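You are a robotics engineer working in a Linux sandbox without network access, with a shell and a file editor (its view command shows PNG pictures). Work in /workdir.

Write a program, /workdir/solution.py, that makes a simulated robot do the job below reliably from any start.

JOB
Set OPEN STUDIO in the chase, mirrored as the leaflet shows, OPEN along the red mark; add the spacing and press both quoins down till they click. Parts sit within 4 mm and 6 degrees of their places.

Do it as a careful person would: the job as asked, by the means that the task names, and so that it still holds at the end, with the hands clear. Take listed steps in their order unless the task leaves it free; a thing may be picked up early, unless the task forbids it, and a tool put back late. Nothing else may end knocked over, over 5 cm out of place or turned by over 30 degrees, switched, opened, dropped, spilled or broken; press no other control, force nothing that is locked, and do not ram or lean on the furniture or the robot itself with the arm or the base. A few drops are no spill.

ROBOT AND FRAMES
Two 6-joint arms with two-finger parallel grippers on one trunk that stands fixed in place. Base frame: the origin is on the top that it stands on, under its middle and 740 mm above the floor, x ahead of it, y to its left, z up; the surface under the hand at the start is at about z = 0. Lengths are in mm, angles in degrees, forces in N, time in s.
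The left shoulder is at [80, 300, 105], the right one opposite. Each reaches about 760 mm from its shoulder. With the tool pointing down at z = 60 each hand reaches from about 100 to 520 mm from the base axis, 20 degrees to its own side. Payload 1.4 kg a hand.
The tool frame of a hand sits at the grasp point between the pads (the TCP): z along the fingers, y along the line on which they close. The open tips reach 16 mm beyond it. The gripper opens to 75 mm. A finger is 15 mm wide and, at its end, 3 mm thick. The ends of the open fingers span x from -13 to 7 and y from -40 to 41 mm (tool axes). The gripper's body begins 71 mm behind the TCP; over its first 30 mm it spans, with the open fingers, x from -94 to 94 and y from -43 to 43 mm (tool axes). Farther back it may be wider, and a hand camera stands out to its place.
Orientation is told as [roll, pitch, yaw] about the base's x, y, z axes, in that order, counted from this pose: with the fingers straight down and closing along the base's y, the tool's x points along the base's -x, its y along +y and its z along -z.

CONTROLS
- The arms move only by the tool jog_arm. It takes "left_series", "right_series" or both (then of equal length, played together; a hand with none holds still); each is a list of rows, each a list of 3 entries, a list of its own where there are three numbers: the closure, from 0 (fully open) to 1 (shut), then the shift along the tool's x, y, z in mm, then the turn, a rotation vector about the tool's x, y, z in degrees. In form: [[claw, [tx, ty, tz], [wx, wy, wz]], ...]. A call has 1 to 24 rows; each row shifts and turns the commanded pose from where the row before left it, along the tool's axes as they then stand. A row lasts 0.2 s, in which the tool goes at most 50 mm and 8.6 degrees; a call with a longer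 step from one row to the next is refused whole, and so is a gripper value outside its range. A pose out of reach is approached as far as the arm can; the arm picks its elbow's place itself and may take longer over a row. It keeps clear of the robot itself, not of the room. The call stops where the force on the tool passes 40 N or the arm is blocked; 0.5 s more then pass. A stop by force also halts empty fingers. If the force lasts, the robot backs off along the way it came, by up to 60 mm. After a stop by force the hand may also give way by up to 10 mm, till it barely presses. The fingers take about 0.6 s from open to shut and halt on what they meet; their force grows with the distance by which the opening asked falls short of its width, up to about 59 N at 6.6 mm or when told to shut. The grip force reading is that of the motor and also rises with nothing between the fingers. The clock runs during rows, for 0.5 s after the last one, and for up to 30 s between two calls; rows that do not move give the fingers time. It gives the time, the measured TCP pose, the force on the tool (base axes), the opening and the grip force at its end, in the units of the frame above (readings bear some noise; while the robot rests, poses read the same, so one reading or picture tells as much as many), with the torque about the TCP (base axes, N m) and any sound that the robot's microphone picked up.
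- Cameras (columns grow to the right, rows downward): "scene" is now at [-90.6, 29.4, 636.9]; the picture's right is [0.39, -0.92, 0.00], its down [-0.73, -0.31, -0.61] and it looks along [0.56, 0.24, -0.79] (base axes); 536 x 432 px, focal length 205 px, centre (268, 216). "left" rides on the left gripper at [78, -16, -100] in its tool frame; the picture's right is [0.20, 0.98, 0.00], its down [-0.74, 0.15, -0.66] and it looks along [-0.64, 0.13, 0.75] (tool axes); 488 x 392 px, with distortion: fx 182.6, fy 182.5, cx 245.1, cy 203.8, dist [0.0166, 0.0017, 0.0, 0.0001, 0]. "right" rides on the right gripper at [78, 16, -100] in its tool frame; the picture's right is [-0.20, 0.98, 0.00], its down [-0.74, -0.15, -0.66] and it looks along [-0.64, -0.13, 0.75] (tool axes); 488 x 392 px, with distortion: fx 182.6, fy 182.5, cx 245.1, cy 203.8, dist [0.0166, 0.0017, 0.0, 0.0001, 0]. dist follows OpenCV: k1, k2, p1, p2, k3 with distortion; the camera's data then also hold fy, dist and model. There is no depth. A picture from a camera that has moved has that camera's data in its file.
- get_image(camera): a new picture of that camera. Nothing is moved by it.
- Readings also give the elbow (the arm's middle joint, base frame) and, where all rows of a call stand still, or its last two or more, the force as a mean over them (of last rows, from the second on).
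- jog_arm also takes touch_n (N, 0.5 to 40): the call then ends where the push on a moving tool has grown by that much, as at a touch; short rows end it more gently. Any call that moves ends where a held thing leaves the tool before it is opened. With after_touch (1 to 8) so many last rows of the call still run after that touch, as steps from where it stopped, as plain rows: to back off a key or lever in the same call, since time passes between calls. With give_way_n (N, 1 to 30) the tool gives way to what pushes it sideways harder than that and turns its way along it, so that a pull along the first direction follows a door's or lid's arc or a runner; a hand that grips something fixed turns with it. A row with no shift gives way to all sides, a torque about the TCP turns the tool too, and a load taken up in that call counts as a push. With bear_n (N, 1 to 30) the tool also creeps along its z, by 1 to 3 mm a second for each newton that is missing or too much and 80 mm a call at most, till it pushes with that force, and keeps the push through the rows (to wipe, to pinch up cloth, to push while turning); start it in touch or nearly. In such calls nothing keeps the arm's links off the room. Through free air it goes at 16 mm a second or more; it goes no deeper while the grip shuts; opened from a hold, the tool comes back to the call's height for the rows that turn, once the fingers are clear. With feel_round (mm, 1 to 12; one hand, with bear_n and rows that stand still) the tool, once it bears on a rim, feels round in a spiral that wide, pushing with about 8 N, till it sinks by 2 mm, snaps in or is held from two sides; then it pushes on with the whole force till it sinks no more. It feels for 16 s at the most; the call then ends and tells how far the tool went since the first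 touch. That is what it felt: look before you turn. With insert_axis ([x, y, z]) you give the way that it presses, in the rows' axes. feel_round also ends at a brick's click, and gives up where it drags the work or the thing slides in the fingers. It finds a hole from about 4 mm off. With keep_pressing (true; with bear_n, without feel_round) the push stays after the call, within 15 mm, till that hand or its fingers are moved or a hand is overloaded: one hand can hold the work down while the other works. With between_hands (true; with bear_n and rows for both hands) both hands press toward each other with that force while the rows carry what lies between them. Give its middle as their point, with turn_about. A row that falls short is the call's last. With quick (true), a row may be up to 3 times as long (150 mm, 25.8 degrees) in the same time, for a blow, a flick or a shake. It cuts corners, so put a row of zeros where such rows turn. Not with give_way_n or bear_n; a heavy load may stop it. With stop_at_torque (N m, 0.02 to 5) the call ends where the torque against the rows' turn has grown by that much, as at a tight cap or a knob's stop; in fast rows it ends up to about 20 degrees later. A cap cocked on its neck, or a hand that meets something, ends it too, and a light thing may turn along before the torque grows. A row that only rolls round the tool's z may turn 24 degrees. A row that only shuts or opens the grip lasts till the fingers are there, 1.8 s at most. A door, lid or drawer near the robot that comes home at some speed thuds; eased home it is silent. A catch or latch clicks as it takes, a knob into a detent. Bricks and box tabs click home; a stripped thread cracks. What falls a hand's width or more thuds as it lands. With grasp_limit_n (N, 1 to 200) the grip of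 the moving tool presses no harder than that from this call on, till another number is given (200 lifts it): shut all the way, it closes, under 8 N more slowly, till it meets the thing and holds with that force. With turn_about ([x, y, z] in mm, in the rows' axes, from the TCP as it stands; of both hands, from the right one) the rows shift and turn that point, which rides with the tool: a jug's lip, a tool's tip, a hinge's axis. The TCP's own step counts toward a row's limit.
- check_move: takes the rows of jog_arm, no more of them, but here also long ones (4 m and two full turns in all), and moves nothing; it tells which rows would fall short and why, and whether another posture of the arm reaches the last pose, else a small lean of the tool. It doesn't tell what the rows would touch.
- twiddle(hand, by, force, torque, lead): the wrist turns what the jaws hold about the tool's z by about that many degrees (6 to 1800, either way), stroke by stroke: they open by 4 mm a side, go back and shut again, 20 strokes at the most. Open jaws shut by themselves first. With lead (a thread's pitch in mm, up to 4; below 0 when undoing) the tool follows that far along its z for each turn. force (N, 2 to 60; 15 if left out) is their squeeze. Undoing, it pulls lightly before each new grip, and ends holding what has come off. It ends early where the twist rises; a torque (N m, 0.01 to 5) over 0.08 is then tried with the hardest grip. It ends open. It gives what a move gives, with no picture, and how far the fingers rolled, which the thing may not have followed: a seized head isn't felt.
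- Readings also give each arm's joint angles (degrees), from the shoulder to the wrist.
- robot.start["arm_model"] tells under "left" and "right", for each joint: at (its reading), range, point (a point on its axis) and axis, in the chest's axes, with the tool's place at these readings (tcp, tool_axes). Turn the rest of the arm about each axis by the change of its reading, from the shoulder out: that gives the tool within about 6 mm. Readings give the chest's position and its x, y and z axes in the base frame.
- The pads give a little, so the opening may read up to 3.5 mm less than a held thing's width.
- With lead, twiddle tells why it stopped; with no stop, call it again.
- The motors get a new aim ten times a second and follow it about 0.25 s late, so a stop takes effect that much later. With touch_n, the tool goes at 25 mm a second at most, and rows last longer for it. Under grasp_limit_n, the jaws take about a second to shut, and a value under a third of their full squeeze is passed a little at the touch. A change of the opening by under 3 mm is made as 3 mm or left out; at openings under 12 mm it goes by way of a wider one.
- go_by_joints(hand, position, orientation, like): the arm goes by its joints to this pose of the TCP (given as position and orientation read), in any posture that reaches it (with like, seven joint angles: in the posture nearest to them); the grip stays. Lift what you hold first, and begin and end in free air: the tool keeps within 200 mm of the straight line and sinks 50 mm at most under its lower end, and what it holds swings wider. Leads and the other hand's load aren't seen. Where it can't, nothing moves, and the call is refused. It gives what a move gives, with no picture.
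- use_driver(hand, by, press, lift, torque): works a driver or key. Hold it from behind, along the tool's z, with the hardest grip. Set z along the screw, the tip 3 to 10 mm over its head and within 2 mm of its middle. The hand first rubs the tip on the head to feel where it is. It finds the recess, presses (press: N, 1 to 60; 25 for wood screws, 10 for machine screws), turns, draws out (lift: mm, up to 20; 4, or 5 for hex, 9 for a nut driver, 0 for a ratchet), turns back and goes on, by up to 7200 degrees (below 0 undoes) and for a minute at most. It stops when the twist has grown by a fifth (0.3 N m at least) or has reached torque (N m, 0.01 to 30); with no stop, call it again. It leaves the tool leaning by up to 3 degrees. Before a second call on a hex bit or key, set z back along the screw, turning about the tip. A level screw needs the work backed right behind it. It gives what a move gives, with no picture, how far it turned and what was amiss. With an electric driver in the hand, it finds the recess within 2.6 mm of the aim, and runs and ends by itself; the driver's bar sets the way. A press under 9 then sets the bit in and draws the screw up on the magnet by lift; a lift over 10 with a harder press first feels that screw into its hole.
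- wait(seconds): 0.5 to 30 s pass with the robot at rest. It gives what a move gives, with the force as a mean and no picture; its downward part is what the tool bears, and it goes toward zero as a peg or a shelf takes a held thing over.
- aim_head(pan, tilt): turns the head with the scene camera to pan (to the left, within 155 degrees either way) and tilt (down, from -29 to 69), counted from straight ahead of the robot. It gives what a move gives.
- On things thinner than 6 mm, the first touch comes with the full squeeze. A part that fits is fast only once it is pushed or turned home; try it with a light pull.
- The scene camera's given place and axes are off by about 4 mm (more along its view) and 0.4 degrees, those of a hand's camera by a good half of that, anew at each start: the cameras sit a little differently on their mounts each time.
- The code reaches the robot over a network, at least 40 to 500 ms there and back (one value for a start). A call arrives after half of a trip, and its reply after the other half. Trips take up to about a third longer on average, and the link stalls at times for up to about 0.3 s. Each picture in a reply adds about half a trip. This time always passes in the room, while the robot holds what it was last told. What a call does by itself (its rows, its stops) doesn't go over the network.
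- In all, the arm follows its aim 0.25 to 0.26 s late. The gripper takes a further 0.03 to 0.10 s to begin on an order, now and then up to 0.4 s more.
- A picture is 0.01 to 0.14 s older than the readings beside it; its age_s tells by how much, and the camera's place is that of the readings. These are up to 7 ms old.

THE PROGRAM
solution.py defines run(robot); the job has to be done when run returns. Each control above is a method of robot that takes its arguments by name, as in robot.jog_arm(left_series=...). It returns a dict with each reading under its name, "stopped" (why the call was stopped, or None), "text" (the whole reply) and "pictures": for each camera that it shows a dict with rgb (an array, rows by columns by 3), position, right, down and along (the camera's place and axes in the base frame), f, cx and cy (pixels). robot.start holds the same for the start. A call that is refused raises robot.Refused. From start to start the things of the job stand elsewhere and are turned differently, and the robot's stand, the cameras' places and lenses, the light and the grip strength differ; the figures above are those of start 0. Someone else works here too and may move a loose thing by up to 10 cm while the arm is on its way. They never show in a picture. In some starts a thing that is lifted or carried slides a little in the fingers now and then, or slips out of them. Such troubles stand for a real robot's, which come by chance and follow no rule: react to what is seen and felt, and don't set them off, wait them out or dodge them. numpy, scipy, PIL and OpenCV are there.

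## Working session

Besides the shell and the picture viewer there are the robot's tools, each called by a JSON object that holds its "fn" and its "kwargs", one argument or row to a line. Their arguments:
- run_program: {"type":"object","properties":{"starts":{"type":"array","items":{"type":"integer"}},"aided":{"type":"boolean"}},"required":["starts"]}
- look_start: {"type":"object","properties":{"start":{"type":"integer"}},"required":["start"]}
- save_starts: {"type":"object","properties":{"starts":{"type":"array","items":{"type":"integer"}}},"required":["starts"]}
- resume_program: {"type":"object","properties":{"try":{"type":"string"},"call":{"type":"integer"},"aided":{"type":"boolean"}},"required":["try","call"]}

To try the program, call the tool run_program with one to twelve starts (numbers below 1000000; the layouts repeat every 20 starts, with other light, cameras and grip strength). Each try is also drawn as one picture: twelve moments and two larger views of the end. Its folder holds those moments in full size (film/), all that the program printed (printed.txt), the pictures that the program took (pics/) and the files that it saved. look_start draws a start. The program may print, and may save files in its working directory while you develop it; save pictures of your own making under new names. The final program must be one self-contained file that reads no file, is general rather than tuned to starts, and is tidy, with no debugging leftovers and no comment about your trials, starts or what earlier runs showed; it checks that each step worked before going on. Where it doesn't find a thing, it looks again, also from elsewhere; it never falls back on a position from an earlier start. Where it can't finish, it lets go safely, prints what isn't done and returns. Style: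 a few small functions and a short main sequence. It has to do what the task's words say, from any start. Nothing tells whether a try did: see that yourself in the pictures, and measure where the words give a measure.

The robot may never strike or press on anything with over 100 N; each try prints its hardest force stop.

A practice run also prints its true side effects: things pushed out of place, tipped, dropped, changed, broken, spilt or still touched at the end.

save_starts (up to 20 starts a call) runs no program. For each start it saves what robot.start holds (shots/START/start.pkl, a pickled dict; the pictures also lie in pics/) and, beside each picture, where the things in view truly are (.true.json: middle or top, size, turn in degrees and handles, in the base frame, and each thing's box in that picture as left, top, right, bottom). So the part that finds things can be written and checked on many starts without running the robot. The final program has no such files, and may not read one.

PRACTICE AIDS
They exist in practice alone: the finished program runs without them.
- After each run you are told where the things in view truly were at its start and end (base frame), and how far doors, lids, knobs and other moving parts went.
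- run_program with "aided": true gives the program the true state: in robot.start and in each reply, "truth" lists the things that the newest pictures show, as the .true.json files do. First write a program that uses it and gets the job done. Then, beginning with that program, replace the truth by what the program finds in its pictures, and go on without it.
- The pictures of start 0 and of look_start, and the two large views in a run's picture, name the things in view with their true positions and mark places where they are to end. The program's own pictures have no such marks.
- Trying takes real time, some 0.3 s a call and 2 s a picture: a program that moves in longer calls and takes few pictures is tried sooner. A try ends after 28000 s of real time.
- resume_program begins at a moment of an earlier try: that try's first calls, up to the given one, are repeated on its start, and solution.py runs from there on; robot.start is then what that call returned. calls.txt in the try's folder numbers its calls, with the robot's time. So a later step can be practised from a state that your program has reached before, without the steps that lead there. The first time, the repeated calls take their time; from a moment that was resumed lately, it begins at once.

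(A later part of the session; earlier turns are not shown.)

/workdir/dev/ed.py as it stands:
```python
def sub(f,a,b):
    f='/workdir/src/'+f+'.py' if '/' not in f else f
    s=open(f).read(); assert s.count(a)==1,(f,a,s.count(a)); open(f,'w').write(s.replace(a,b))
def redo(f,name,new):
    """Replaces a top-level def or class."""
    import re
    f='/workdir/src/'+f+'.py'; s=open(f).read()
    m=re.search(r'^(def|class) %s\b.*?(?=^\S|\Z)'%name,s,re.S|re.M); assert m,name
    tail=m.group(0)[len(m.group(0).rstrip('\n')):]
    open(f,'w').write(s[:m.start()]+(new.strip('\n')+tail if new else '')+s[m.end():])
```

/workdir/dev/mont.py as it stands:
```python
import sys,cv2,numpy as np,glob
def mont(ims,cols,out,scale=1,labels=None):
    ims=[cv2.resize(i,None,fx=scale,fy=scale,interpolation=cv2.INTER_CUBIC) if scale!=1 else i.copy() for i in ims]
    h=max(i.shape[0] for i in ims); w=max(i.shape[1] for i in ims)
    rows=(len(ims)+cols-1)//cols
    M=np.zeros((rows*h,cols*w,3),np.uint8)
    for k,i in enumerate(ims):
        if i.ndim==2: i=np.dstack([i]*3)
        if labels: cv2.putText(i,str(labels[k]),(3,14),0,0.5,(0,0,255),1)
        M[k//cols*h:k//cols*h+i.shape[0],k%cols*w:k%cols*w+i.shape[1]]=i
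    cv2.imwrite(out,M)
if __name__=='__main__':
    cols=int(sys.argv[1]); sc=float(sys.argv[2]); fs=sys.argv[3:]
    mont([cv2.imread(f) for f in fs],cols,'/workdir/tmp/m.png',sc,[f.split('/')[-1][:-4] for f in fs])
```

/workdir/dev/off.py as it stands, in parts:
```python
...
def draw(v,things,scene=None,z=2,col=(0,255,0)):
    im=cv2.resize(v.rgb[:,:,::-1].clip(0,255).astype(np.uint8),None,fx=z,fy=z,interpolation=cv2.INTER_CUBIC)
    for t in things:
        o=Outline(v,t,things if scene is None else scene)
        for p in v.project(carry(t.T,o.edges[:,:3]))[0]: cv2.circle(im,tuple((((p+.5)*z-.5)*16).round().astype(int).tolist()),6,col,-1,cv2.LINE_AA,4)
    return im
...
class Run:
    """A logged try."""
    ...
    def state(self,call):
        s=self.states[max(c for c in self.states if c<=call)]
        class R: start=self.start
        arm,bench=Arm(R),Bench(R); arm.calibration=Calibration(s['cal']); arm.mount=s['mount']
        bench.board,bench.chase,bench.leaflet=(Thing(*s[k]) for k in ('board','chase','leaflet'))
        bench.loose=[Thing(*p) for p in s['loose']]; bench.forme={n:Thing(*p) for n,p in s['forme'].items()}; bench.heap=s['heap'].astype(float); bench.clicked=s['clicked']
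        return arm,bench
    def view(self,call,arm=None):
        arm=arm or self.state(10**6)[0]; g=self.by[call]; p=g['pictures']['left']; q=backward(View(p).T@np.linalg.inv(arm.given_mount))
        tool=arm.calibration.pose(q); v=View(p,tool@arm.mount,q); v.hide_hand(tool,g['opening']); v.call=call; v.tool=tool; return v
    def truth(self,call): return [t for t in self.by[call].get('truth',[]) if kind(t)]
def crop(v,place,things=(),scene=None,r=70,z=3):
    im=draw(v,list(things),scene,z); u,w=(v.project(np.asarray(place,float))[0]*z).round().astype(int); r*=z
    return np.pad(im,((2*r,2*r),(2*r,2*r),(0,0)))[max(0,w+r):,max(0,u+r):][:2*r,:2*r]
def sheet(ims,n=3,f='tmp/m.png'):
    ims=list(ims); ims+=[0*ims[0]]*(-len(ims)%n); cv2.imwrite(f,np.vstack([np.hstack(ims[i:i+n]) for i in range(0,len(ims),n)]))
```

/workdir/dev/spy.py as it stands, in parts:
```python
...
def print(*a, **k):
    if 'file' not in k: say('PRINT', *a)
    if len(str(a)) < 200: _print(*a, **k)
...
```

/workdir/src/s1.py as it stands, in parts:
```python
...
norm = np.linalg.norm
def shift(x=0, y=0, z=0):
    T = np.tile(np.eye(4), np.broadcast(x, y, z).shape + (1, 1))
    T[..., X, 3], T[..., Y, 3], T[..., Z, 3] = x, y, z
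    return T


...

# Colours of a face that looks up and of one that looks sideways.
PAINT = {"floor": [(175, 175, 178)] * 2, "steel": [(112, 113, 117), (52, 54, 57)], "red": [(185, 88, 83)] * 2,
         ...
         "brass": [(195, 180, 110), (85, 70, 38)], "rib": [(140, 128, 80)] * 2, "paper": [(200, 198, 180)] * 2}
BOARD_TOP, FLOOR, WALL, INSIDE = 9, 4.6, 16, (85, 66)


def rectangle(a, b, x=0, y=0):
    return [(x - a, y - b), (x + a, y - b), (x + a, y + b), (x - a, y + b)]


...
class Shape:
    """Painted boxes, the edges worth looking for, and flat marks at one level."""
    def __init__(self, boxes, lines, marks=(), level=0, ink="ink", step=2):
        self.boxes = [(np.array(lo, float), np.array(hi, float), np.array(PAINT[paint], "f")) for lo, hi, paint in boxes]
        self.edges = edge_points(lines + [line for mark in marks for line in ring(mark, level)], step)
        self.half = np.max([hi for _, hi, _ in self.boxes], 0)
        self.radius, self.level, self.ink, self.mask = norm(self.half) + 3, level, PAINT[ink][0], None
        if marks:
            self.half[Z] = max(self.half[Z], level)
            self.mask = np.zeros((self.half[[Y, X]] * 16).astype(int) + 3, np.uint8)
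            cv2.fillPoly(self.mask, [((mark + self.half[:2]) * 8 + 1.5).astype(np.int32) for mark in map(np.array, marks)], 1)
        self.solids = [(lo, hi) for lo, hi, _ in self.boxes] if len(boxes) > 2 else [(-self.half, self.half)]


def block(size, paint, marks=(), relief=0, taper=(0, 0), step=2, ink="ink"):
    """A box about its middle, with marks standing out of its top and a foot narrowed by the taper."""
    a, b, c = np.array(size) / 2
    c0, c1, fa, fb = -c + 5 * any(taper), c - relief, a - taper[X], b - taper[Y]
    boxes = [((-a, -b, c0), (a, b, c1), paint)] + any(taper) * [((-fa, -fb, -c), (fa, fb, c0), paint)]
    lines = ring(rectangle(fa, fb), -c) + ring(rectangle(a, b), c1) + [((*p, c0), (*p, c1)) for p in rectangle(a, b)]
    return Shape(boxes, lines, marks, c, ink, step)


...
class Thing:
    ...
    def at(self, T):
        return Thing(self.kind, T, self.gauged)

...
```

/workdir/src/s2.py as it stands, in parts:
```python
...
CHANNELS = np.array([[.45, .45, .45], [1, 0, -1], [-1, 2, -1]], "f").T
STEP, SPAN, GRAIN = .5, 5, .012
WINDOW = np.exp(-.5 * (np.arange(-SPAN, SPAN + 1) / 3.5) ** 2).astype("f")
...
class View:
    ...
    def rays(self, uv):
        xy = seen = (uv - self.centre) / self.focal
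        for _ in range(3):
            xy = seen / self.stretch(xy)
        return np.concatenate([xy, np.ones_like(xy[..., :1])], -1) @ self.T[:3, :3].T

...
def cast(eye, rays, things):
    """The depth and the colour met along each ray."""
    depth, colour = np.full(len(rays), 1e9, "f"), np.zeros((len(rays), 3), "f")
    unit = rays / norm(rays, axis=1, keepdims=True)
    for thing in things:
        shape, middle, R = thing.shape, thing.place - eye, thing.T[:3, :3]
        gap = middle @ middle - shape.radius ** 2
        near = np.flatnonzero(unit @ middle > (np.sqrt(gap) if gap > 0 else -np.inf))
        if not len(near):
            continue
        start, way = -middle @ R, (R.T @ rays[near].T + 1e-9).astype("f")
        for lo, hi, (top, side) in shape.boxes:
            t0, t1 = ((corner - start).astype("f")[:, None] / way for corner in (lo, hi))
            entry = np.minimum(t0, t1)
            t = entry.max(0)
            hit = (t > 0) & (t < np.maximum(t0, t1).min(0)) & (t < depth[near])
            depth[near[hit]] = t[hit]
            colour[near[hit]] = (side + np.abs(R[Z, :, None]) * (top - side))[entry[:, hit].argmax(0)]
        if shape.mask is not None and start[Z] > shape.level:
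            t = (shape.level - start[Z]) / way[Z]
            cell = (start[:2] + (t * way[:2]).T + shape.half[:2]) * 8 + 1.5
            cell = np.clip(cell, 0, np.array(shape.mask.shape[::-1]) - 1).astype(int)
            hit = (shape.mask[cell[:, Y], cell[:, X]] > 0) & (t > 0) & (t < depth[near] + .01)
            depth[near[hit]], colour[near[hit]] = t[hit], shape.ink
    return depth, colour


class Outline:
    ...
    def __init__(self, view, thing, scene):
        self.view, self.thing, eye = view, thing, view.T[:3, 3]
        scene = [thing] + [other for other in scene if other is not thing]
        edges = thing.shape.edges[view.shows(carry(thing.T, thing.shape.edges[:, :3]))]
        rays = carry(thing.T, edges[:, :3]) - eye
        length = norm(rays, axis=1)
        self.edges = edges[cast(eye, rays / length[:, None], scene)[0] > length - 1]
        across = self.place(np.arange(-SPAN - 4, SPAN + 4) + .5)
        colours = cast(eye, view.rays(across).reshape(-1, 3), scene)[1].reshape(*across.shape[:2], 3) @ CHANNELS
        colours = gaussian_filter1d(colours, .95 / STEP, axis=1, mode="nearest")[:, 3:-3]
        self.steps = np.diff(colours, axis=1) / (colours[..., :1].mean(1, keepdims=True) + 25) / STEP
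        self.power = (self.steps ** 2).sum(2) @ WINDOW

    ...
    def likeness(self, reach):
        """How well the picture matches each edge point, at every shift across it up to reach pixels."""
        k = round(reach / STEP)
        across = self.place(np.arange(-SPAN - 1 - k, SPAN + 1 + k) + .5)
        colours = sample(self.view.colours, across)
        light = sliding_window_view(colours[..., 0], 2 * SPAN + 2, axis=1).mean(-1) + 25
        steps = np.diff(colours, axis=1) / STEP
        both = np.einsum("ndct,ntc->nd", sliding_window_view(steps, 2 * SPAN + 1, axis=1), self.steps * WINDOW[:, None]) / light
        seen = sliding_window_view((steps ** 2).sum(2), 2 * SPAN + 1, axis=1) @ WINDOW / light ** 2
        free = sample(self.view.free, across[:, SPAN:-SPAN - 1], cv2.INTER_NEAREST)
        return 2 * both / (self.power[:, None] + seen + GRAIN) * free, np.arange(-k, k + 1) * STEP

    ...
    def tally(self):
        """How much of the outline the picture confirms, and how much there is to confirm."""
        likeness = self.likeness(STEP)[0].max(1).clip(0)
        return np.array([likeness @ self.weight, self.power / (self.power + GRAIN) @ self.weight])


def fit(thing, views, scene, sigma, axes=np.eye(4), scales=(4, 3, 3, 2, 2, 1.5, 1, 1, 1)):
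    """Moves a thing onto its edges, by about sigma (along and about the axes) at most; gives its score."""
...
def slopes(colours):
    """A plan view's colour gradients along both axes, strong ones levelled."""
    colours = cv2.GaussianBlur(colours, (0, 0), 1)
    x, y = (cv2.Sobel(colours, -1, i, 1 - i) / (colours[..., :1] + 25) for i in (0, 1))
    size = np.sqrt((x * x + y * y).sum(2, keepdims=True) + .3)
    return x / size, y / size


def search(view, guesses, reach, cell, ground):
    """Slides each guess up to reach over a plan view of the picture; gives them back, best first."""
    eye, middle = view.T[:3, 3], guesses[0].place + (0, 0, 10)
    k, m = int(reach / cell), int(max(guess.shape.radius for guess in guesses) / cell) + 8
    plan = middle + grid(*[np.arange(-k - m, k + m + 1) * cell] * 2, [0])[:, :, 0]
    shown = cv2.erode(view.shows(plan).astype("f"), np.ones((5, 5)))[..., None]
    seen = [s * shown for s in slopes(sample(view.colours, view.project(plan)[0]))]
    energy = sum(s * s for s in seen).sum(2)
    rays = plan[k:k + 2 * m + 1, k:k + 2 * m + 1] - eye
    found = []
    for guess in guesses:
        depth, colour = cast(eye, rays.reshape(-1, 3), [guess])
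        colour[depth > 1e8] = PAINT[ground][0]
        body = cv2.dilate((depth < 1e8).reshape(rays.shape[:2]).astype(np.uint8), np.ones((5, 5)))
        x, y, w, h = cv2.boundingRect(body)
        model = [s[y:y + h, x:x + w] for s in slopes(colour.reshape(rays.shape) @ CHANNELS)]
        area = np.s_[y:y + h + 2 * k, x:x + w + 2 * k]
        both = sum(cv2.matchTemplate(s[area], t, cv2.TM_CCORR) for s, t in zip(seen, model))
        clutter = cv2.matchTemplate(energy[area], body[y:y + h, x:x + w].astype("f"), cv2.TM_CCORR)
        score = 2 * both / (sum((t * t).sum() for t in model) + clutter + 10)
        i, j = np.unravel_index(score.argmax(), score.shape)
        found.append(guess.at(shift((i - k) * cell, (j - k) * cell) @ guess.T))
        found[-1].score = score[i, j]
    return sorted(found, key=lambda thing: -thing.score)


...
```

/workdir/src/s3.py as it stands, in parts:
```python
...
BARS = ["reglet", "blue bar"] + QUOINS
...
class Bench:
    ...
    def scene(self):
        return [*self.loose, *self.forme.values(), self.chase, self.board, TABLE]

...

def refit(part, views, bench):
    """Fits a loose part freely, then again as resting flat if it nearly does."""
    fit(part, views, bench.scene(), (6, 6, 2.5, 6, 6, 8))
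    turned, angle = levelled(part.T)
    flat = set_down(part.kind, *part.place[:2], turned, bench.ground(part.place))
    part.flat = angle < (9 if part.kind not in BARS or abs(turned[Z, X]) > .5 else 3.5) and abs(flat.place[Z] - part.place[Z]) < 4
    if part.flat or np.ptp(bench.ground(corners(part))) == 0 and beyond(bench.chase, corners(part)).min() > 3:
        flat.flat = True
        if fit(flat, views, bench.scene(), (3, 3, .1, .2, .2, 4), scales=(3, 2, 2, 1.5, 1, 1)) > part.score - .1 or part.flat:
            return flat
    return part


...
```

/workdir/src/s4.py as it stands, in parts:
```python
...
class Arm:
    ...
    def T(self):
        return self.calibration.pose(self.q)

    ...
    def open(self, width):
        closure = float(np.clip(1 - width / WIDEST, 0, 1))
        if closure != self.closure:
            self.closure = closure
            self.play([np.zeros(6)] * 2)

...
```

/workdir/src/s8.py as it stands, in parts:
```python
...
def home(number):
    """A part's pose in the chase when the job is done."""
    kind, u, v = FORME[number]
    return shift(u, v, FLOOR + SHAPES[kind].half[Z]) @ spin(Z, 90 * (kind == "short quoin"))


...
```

View /workdir/runs/015_start7/film.png

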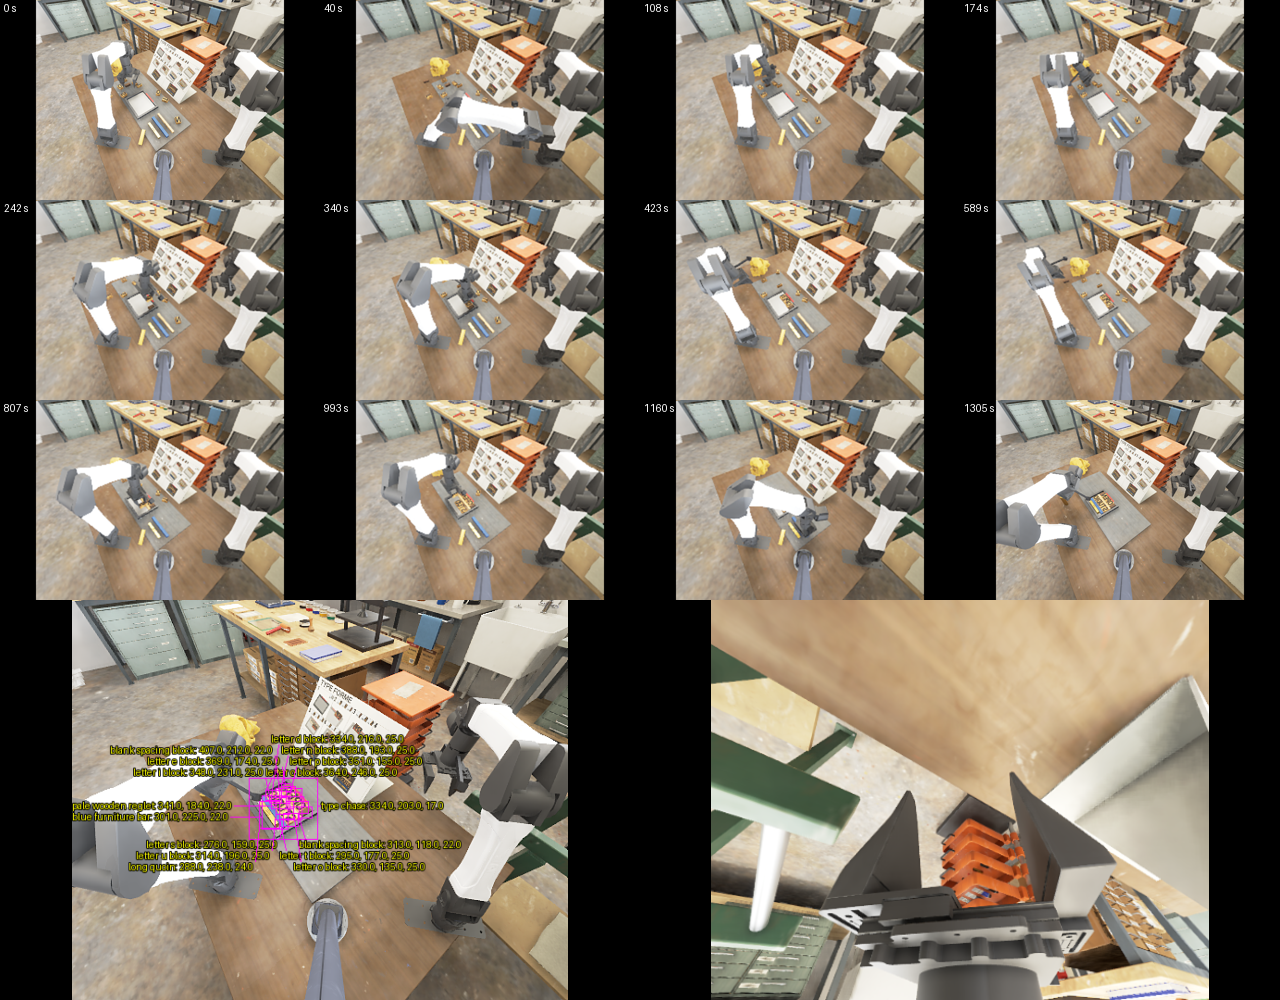

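```bash
cd /workdir; cat > tmp/t.py <<'E'
exec(open('/workdir/dev/off.py').read())
ims=[]
for name,c in (('015_start4',772),('015_start7',775)):
    R=Run(name); arm,bench=R.state(c); v=R.view(c); p=[p for p in bench.loose if p.kind=='short quoin'][0]
    print([t for t in R.truth(c) if 'short' in t['name']],p.place,p.T[:3,:3])
    ims+=[crop(v,p.place,[p],r=70)]
R=Run('015_start4')
for c in (677,680,697):
    arm,bench=R.state(c+1); v=R.view(c); p=Thing('blue bar',bench.chase.T@shift(0,-6*(c<690))@home(13))
    ims+=[crop(v,p.place,[p],bench.scene(),r=105,z=2)]
    print([(t['centre'],t['tilt']) for t in R.truth(c) if 'blue' in t['name']])
for g in R.pics:
    if 720<=g['call']<=852: print(g['call'],[(t['centre'],t['tilt']) for t in R.truth(g['call']) if 'blue' in t['name'] or 'long' in t['name']],end='; ') if g['call'] in (720,738,780,798,812,852) else 0
arm,bench=R.state(812); v=R.view(812); p=bench.forme[13]; ims+=[crop(v,p.place,[p],bench.scene(),r=105,z=2)]
sheet(ims)
E
python tmp/t.py
```

```text
[] [368.  522.   42.5] [[-0.   0.9 -0.5]
 [-0.  -0.5 -0.9]
 [-1.   0.   0. ]]
[] [296.  450.   42.5] [[ 0.  -1.  -0.2]
 [ 0.   0.2 -1. ]
 [ 1.   0.   0. ]]
[([338.0, 241.0, 28.0], 5)]
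[([338.0, 241.0, 28.0], 5)]
[([334.0, 235.0, 28.0], 5)]
720 [([334.0, 235.0, 28.0], 5), ([323.0, 263.0, 25.0], 0)]; 738 [([335.0, 236.0, 28.0], 5), ([324.0, 263.0, 24.0], 0)]; 780 [([335.0, 236.0, 28.0], 5), ([324.0, 263.0, 24.0], 0)]; 798 [([335.0, 236.0, 28.0], 5), ([324.0, 263.0, 24.0], 0)]; 812 [([335.0, 236.0, 28.0], 5), ([324.0, 263.0, 24.0], 0)]; 852 [([334.0, 238.0, 28.0], 5), ([324.0, 263.0, 24.0], 0)]; 
```

View /workdir/tmp/m.png

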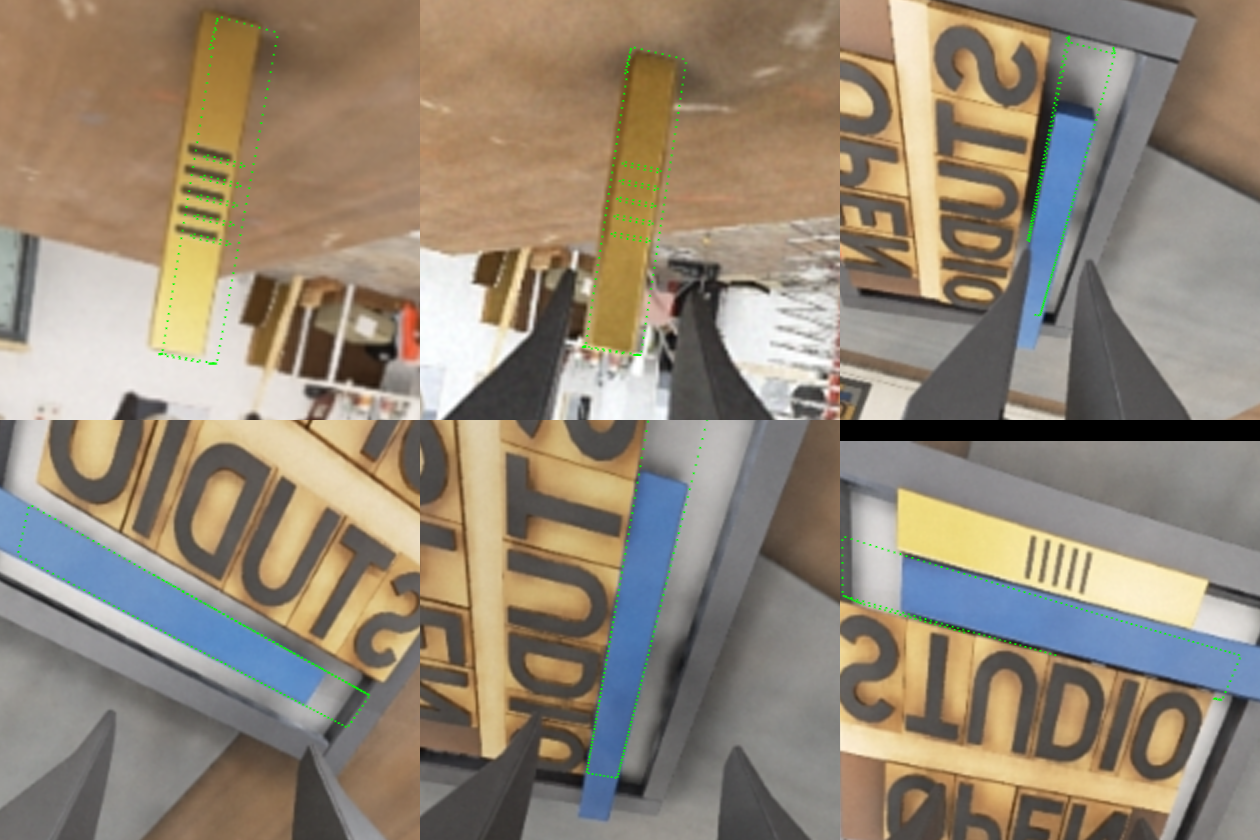

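```bash
cd /workdir; grep -A5 "SET 13" runs/015_start4/log.txt | cut -c1-200; grep "study blue\|study short" runs/015_start[47]/log.txt | cut -c1-200;  cat > tmp/t.py <<'E'
exec(open('/workdir/dev/off.py').read())
ims=[]
R=Run('015_start4')
cs=[g['call'] for g in R.pics if 651<g['call']<677]; print(cs)
arm,bench=R.state(652); p=[p for p in bench.loose if p.kind=='blue bar'][0]
for c in cs:
    v=R.view(c); print(c,[(t['centre'],t['tilt']) for t in R.truth(c) if 'blue' in t['name']], v.tool[:3,3])
    ims.append(cv2.resize(draw(v,[p],z=2),None,fx=.6,fy=.6,interpolation=cv2.INTER_AREA))
R=Run('015_start7')
cs=[g['call'] for g in R.pics if 735<g['call']<775]; print(cs)
for c in cs[-4:]:
    arm,bench=R.state(c); v=R.view(c); p=[p for p in bench.loose if p.kind=='short quoin'][0]
    ims.append(cv2.resize(draw(v,[p],z=2),None,fx=.6,fy=.6,interpolation=cv2.INTER_AREA))
sheet(ims)
E
python tmp/t.py
```

```text
[1242 c651 r896] SET 13 blue bar
[1242 c651 r897]   pick blue bar [182.1  44.1  18.4] y45 t0 s0.93 cost 2.2 spare 12 lean 10 pad [0. 0. 5.]
[1256 c658 r905]   held 16.1/17 seen [-0.3 -4.8  0. ] s0.61
[1263 c661 r912]   stop 0 after 0.0 slid [ 0.9  0.  -0.2]
[1277 c671 r928]    move calls 8 [-1.1  0.8 -0.6 -0.  -0.3  0.1]
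[1286 c677 r939]     NOT THERE blue bar [316.7 256.9  22.9] y149 t0 s0.40 exp 109
runs/015_start4/log.txt:[120 c41 r135]   study blue bar [181.5  43.5  18. ] y45 t0 s0.93 -> blue bar [182.1  44.1  18.4] y45 t0 s0.93
runs/015_start4/log.txt:[192 c64 r183]   study short quoin [101.9 148.2   8. ] y24 t90 s0.71 -> short quoin [102.1 148.5   8.1] y23 t90 s0.76
runs/015_start4/log.txt:[1521 c798 r1139]   study short quoin [ 439.3 -176.     8. ] y134 t90 s0.62 -> short quoin [ 439.1 -175.7    8. ] y134 t90 s0.62
runs/015_start4/log.txt:[1765 c912 r1331]   study short quoin [343.9 483.2   8. ] y60 t90 s0.60 -> short quoin [348.  479.6  10.2] y60 t180 s0.75
runs/015_start7/log.txt:[101 c40 r120]   study blue bar [183.   50.8  18.4] y45 t0 s0.89 -> blue bar [184.1  50.7  18.2] y45 t0 s0.87
runs/015_start7/log.txt:[148 c57 r153]   study short quoin [104.1 142.   12.9] y-2 t90 s0.74 -> short quoin [106.  142.8  15.1] y-2 t98 s0.75
[654, 661]
654 [([165.0, 18.0, 18.0], 0)] [189.   50.4  91. ]
661 [([342.0, 237.0, 86.0], 1)] [312.4 256.8 100.8]
[743, 753, 762]
```

View /workdir/tmp/m.png

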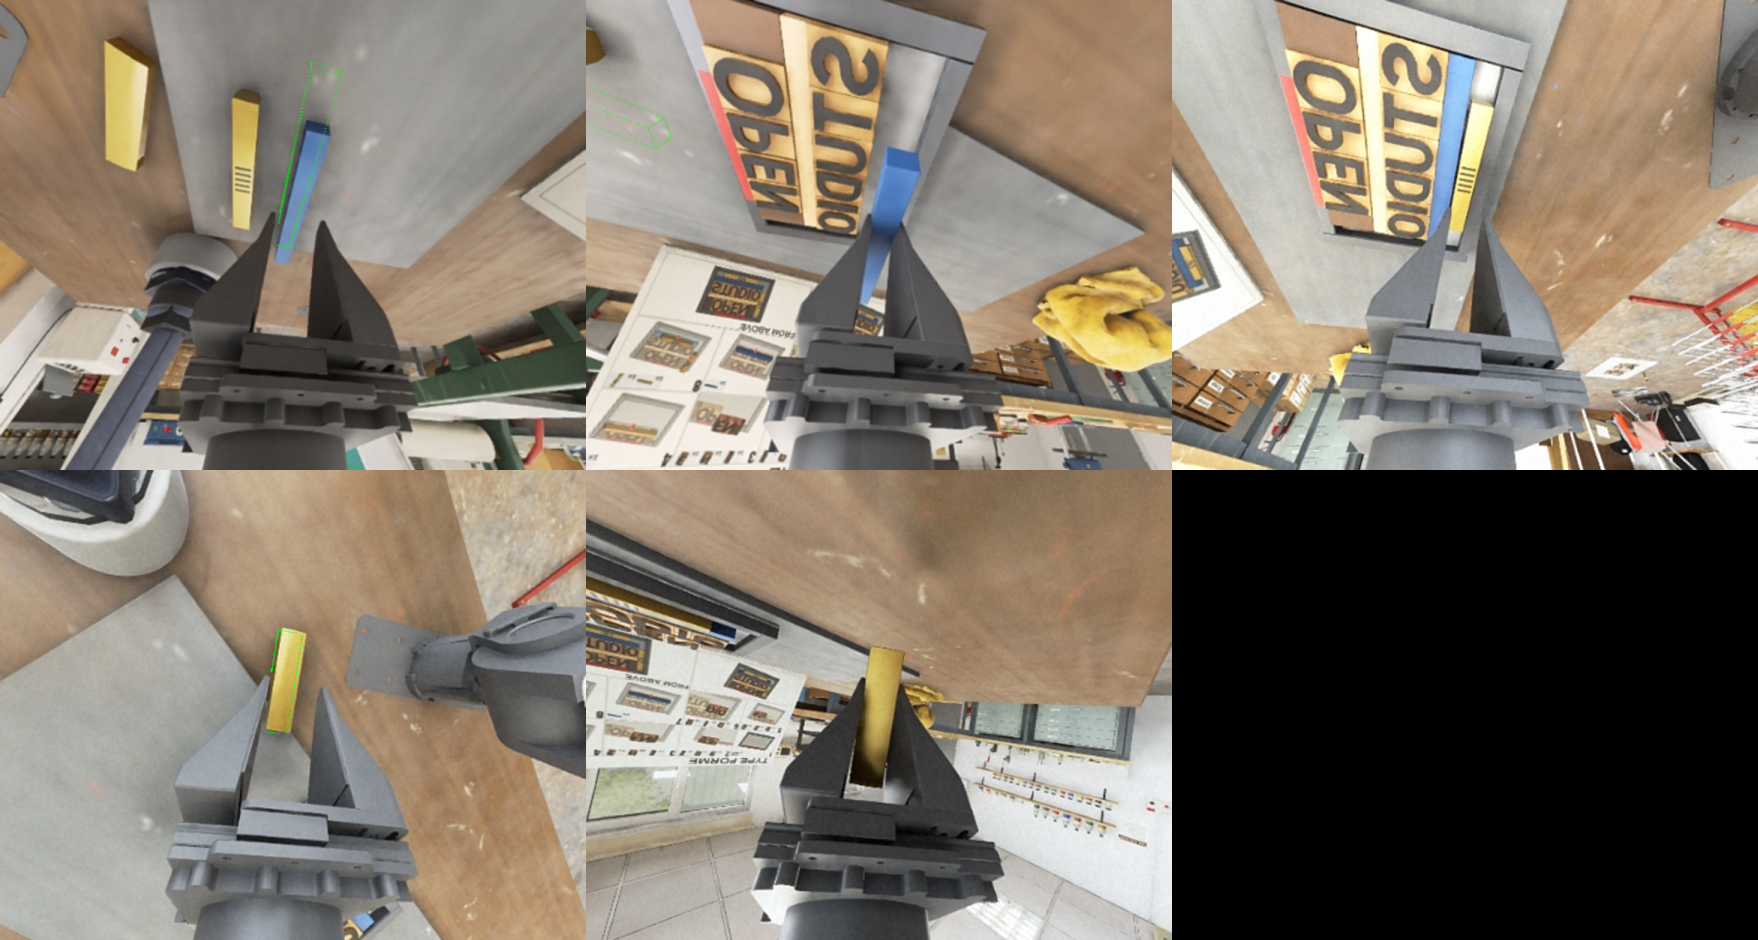

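```bash
cd /workdir; cat > tmp/t.py <<'E'
exec(open('/workdir/dev/off.py').read())
ims=[]
R=Run('015_start4'); arm,bench=R.state(652)
for k,cs in (('short quoin',(654,62,64)),('long quoin',(654,))):
    p=[p for p in bench.loose if p.kind==k][0]
    for c in cs:
        c=min(R.by,key=lambda x:abs(x-c)); v=R.view(c); ims.append(crop(v,p.place,[],r=70))
R=Run('015_start7'); arm,bench=R.state(744); p=[p for p in bench.loose if p.kind=='short quoin'][0]
print([c for c in R.by if 50<c<60],p.T)
for c in [c for c in R.by if 52<c<58]: ims.append(crop(R.view(c),p.place,[p],r=70))
sheet(ims)
E
python tmp/t.py
```

```text
[52, 54, 57, 59] [[  1.   -0.1  -0.  105.2]
 [ -0.   -0.1  -1.  142.3]
 [  0.1   1.   -0.1  15. ]
 [  0.    0.    0.    1. ]]
```

View /workdir/tmp/m.png

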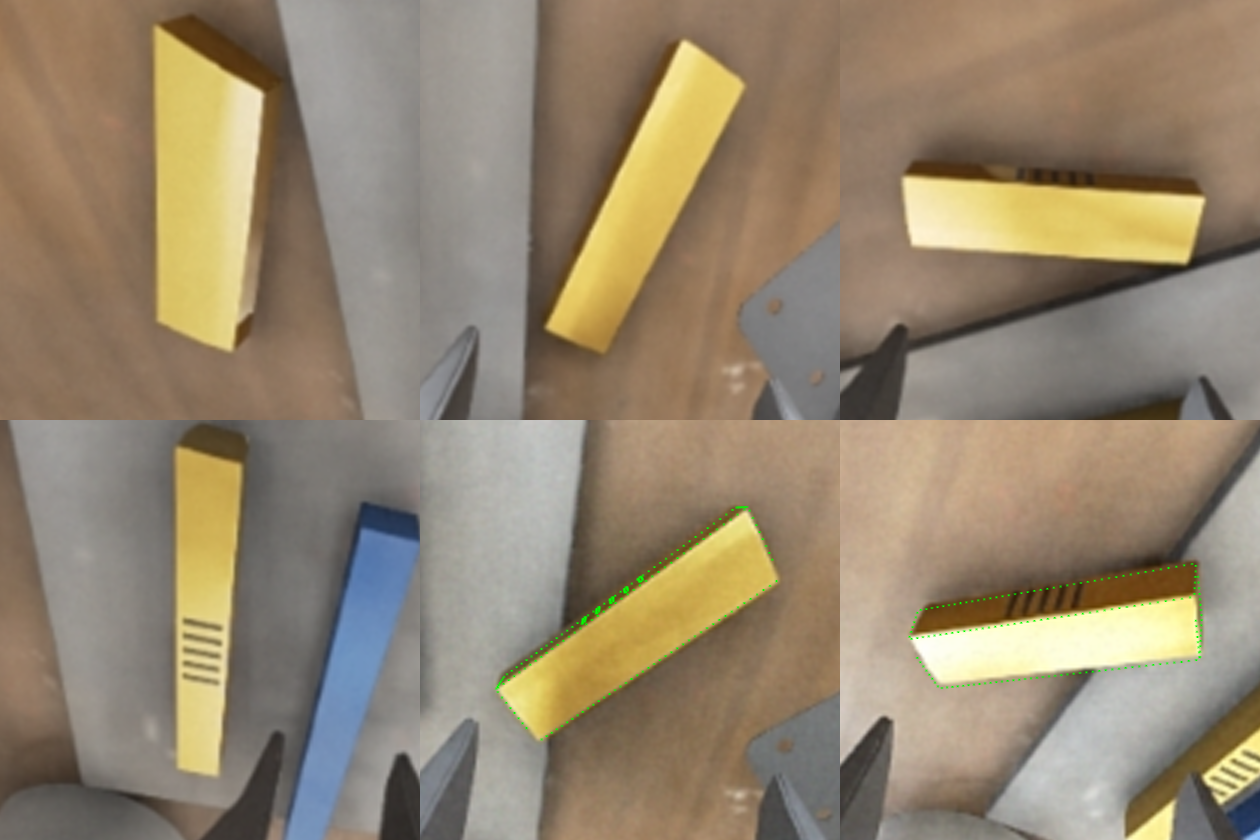

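```bash
cd /workdir; python - <<'E'
exec(open('dev/ed.py').read())
s=open('src/s1.py').read()
a=s.index('# Colours of a face'); b=s.index('BOARD_TOP, FLOOR')
s=s[:a]+'''# Colours of a face that looks up and of one that looks sideways in the shade.
PAINT = {"floor": [(175, 175, 178)] * 2, "steel": [(112, 113, 117), (52, 54, 57)], "red": [(185, 88, 83)] * 2,
         "board": [(120, 120, 120), (75, 75, 75)], "table": [(130, 105, 83)] * 2, "paper": [(200, 198, 180)] * 2,
         "wood": [(178, 148, 95), (115, 84, 48)], "ink": [(72, 69, 66), (45, 42, 38)],
         "brass": [(200, 180, 100), (95, 70, 30)], "rib": [(140, 128, 80), (50, 40, 22)],
         "blank": [(132, 102, 82), (70, 54, 43)], "reglet": [(190, 178, 150), (115, 92, 64)],
         "blue": [(90, 128, 176), (28, 42, 68)]}
'''+s[b:]
open('src/s1.py','w').write(s)
sub('s1','''def rectangle(a, b''','''def shades(paint):
    """The colours of an upward and a sideways face, with the latter in the shade and in the light."""
    top, side = np.array(PAINT[paint], "f")
    return np.r_[top, top], np.r_[side, .3 * side + .65 * top]


def rectangle(a, b''')
sub('s1','np.array(PAINT[paint], "f")) for lo, hi, paint in boxes]','shades(paint)) for lo, hi, paint in boxes]')
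sub('s1','level, PAINT[ink][0], None','level, shades(ink), None')
sub('s1','''    return Shape(boxes, lines, marks, c, ink, step)''','''    ends = [(p, q) for p, q in lines if p[X] == q[X]] * 2 * (40 < a < 100)
    return Shape(boxes, lines + ends, marks, c, ink, step)''')
sub('s2','''    """The depth and the colour met along each ray."""
    depth, colour = np.full(len(rays), 1e9, "f"), np.zeros((len(rays), 3), "f")''','''    """The depth met along each ray, and the colour in the shade and in the light."""
    depth, colour = np.full(len(rays), 1e9, "f"), np.zeros((len(rays), 6), "f")''')
sub('s2','''            depth[near[hit]], colour[near[hit]] = t[hit], shape.ink
    return depth, colour''','''            depth[near[hit]], colour[near[hit]] = t[hit], shape.ink[1] + abs(R[Z, Z]) * (shape.ink[0] - shape.ink[1])
    return depth, colour.reshape(-1, 2, 3)''')
sub('s2','.reshape(*across.shape[:2], 3) @ CHANNELS','.reshape(*across.shape[:2], 2, 3) @ CHANNELS')
sub('s2','self.power = (self.steps ** 2).sum(2) @ WINDOW','self.power = np.einsum("ntlc,t->nl", self.steps ** 2, WINDOW)')
sub('s2','''        both = np.einsum("ndct,ntc->nd", sliding_window_view(steps, 2 * SPAN + 1, axis=1), self.steps * WINDOW[:, None]) / light
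''','''        windows = sliding_window_view(steps, 2 * SPAN + 1, axis=1)
        both = np.array([np.einsum("ndct,ntc->nd", windows, self.steps[:, :, i] * WINDOW[:, None]) for i in (0, 1)]) / light
''')
sub('s2','return 2 * both / (self.power[:, None] + seen + GRAIN) * free,','return (2 * both / (self.power.T[..., None] + seen + GRAIN)).max(0) * free,')
sub('s2','self.power / (self.power + GRAIN) @ self.weight]','(self.power / (self.power + GRAIN)).max(1) @ self.weight]')
sub('s2','slopes(colour.reshape(rays.shape) @ CHANNELS)','slopes(colour[:, 0].reshape(rays.shape) @ CHANNELS)')
sub('s3','''def refit(part, views, bench):''','''def fit_along(part, views, scene, sigma, axes):
    """Like fit, but gives a new part, and also tries a bar farther along its length, of which its long edges tell nothing."""
    steps = (0, -8, 8, -16, 16, -28, 28) if part.kind in BARS and abs(part.T[Z, X]) < .5 else (0,)
    tries = [part.at(part.T @ shift(step)) for step in steps]
    for moved in tries:
        fit(moved, views, [thing for thing in scene if thing is not part], sigma, axes)
    return max(tries, key=lambda moved: moved.confirmed - .4 * moved.expected - .1 * norm(moved.place - part.place))


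def refit(part, views, bench):''')
E
python tmp/d2.py
```

```text
Traceback (most recent call last):
  File "/workdir/tmp/d2.py", line 1, in <module>
    exec(open('/workdir/dev/off.py').read())
    ~~~~^^^^^^^^^^^^^^^^^^^^^^^^^^^^^^^^^^^^
  File "<string>", line 3, in <module>
  File "/workdir/src/s1.py", line 234, in <module>
    SHAPES = {name: block((width, 42, 23), "wood", [[(-x, y) for x, y in line] for line in lines], 2.5)
                    ~~~~~^^^^^^^^^^^^^^^^^^^^^^^^^^^^^^^^^^^^^^^^^^^^^^^^^^^^^^^^^^^^^^^^^^^^^^^^^^^^^^
  File "/workdir/src/s1.py", line 205, in block
    ends = [(p, q) for p, q in lines if p[X] == q[X]] * 2 * (40 < a < 100)
           ~~~~~~~~~~~~~~~~~~~~~~~~~~~~~~~~~~~~~~~~~~~~~~~^~~~~~~~~~~~~~~~
TypeError: can't multiply sequence by non-int of type 'numpy.bool'
```

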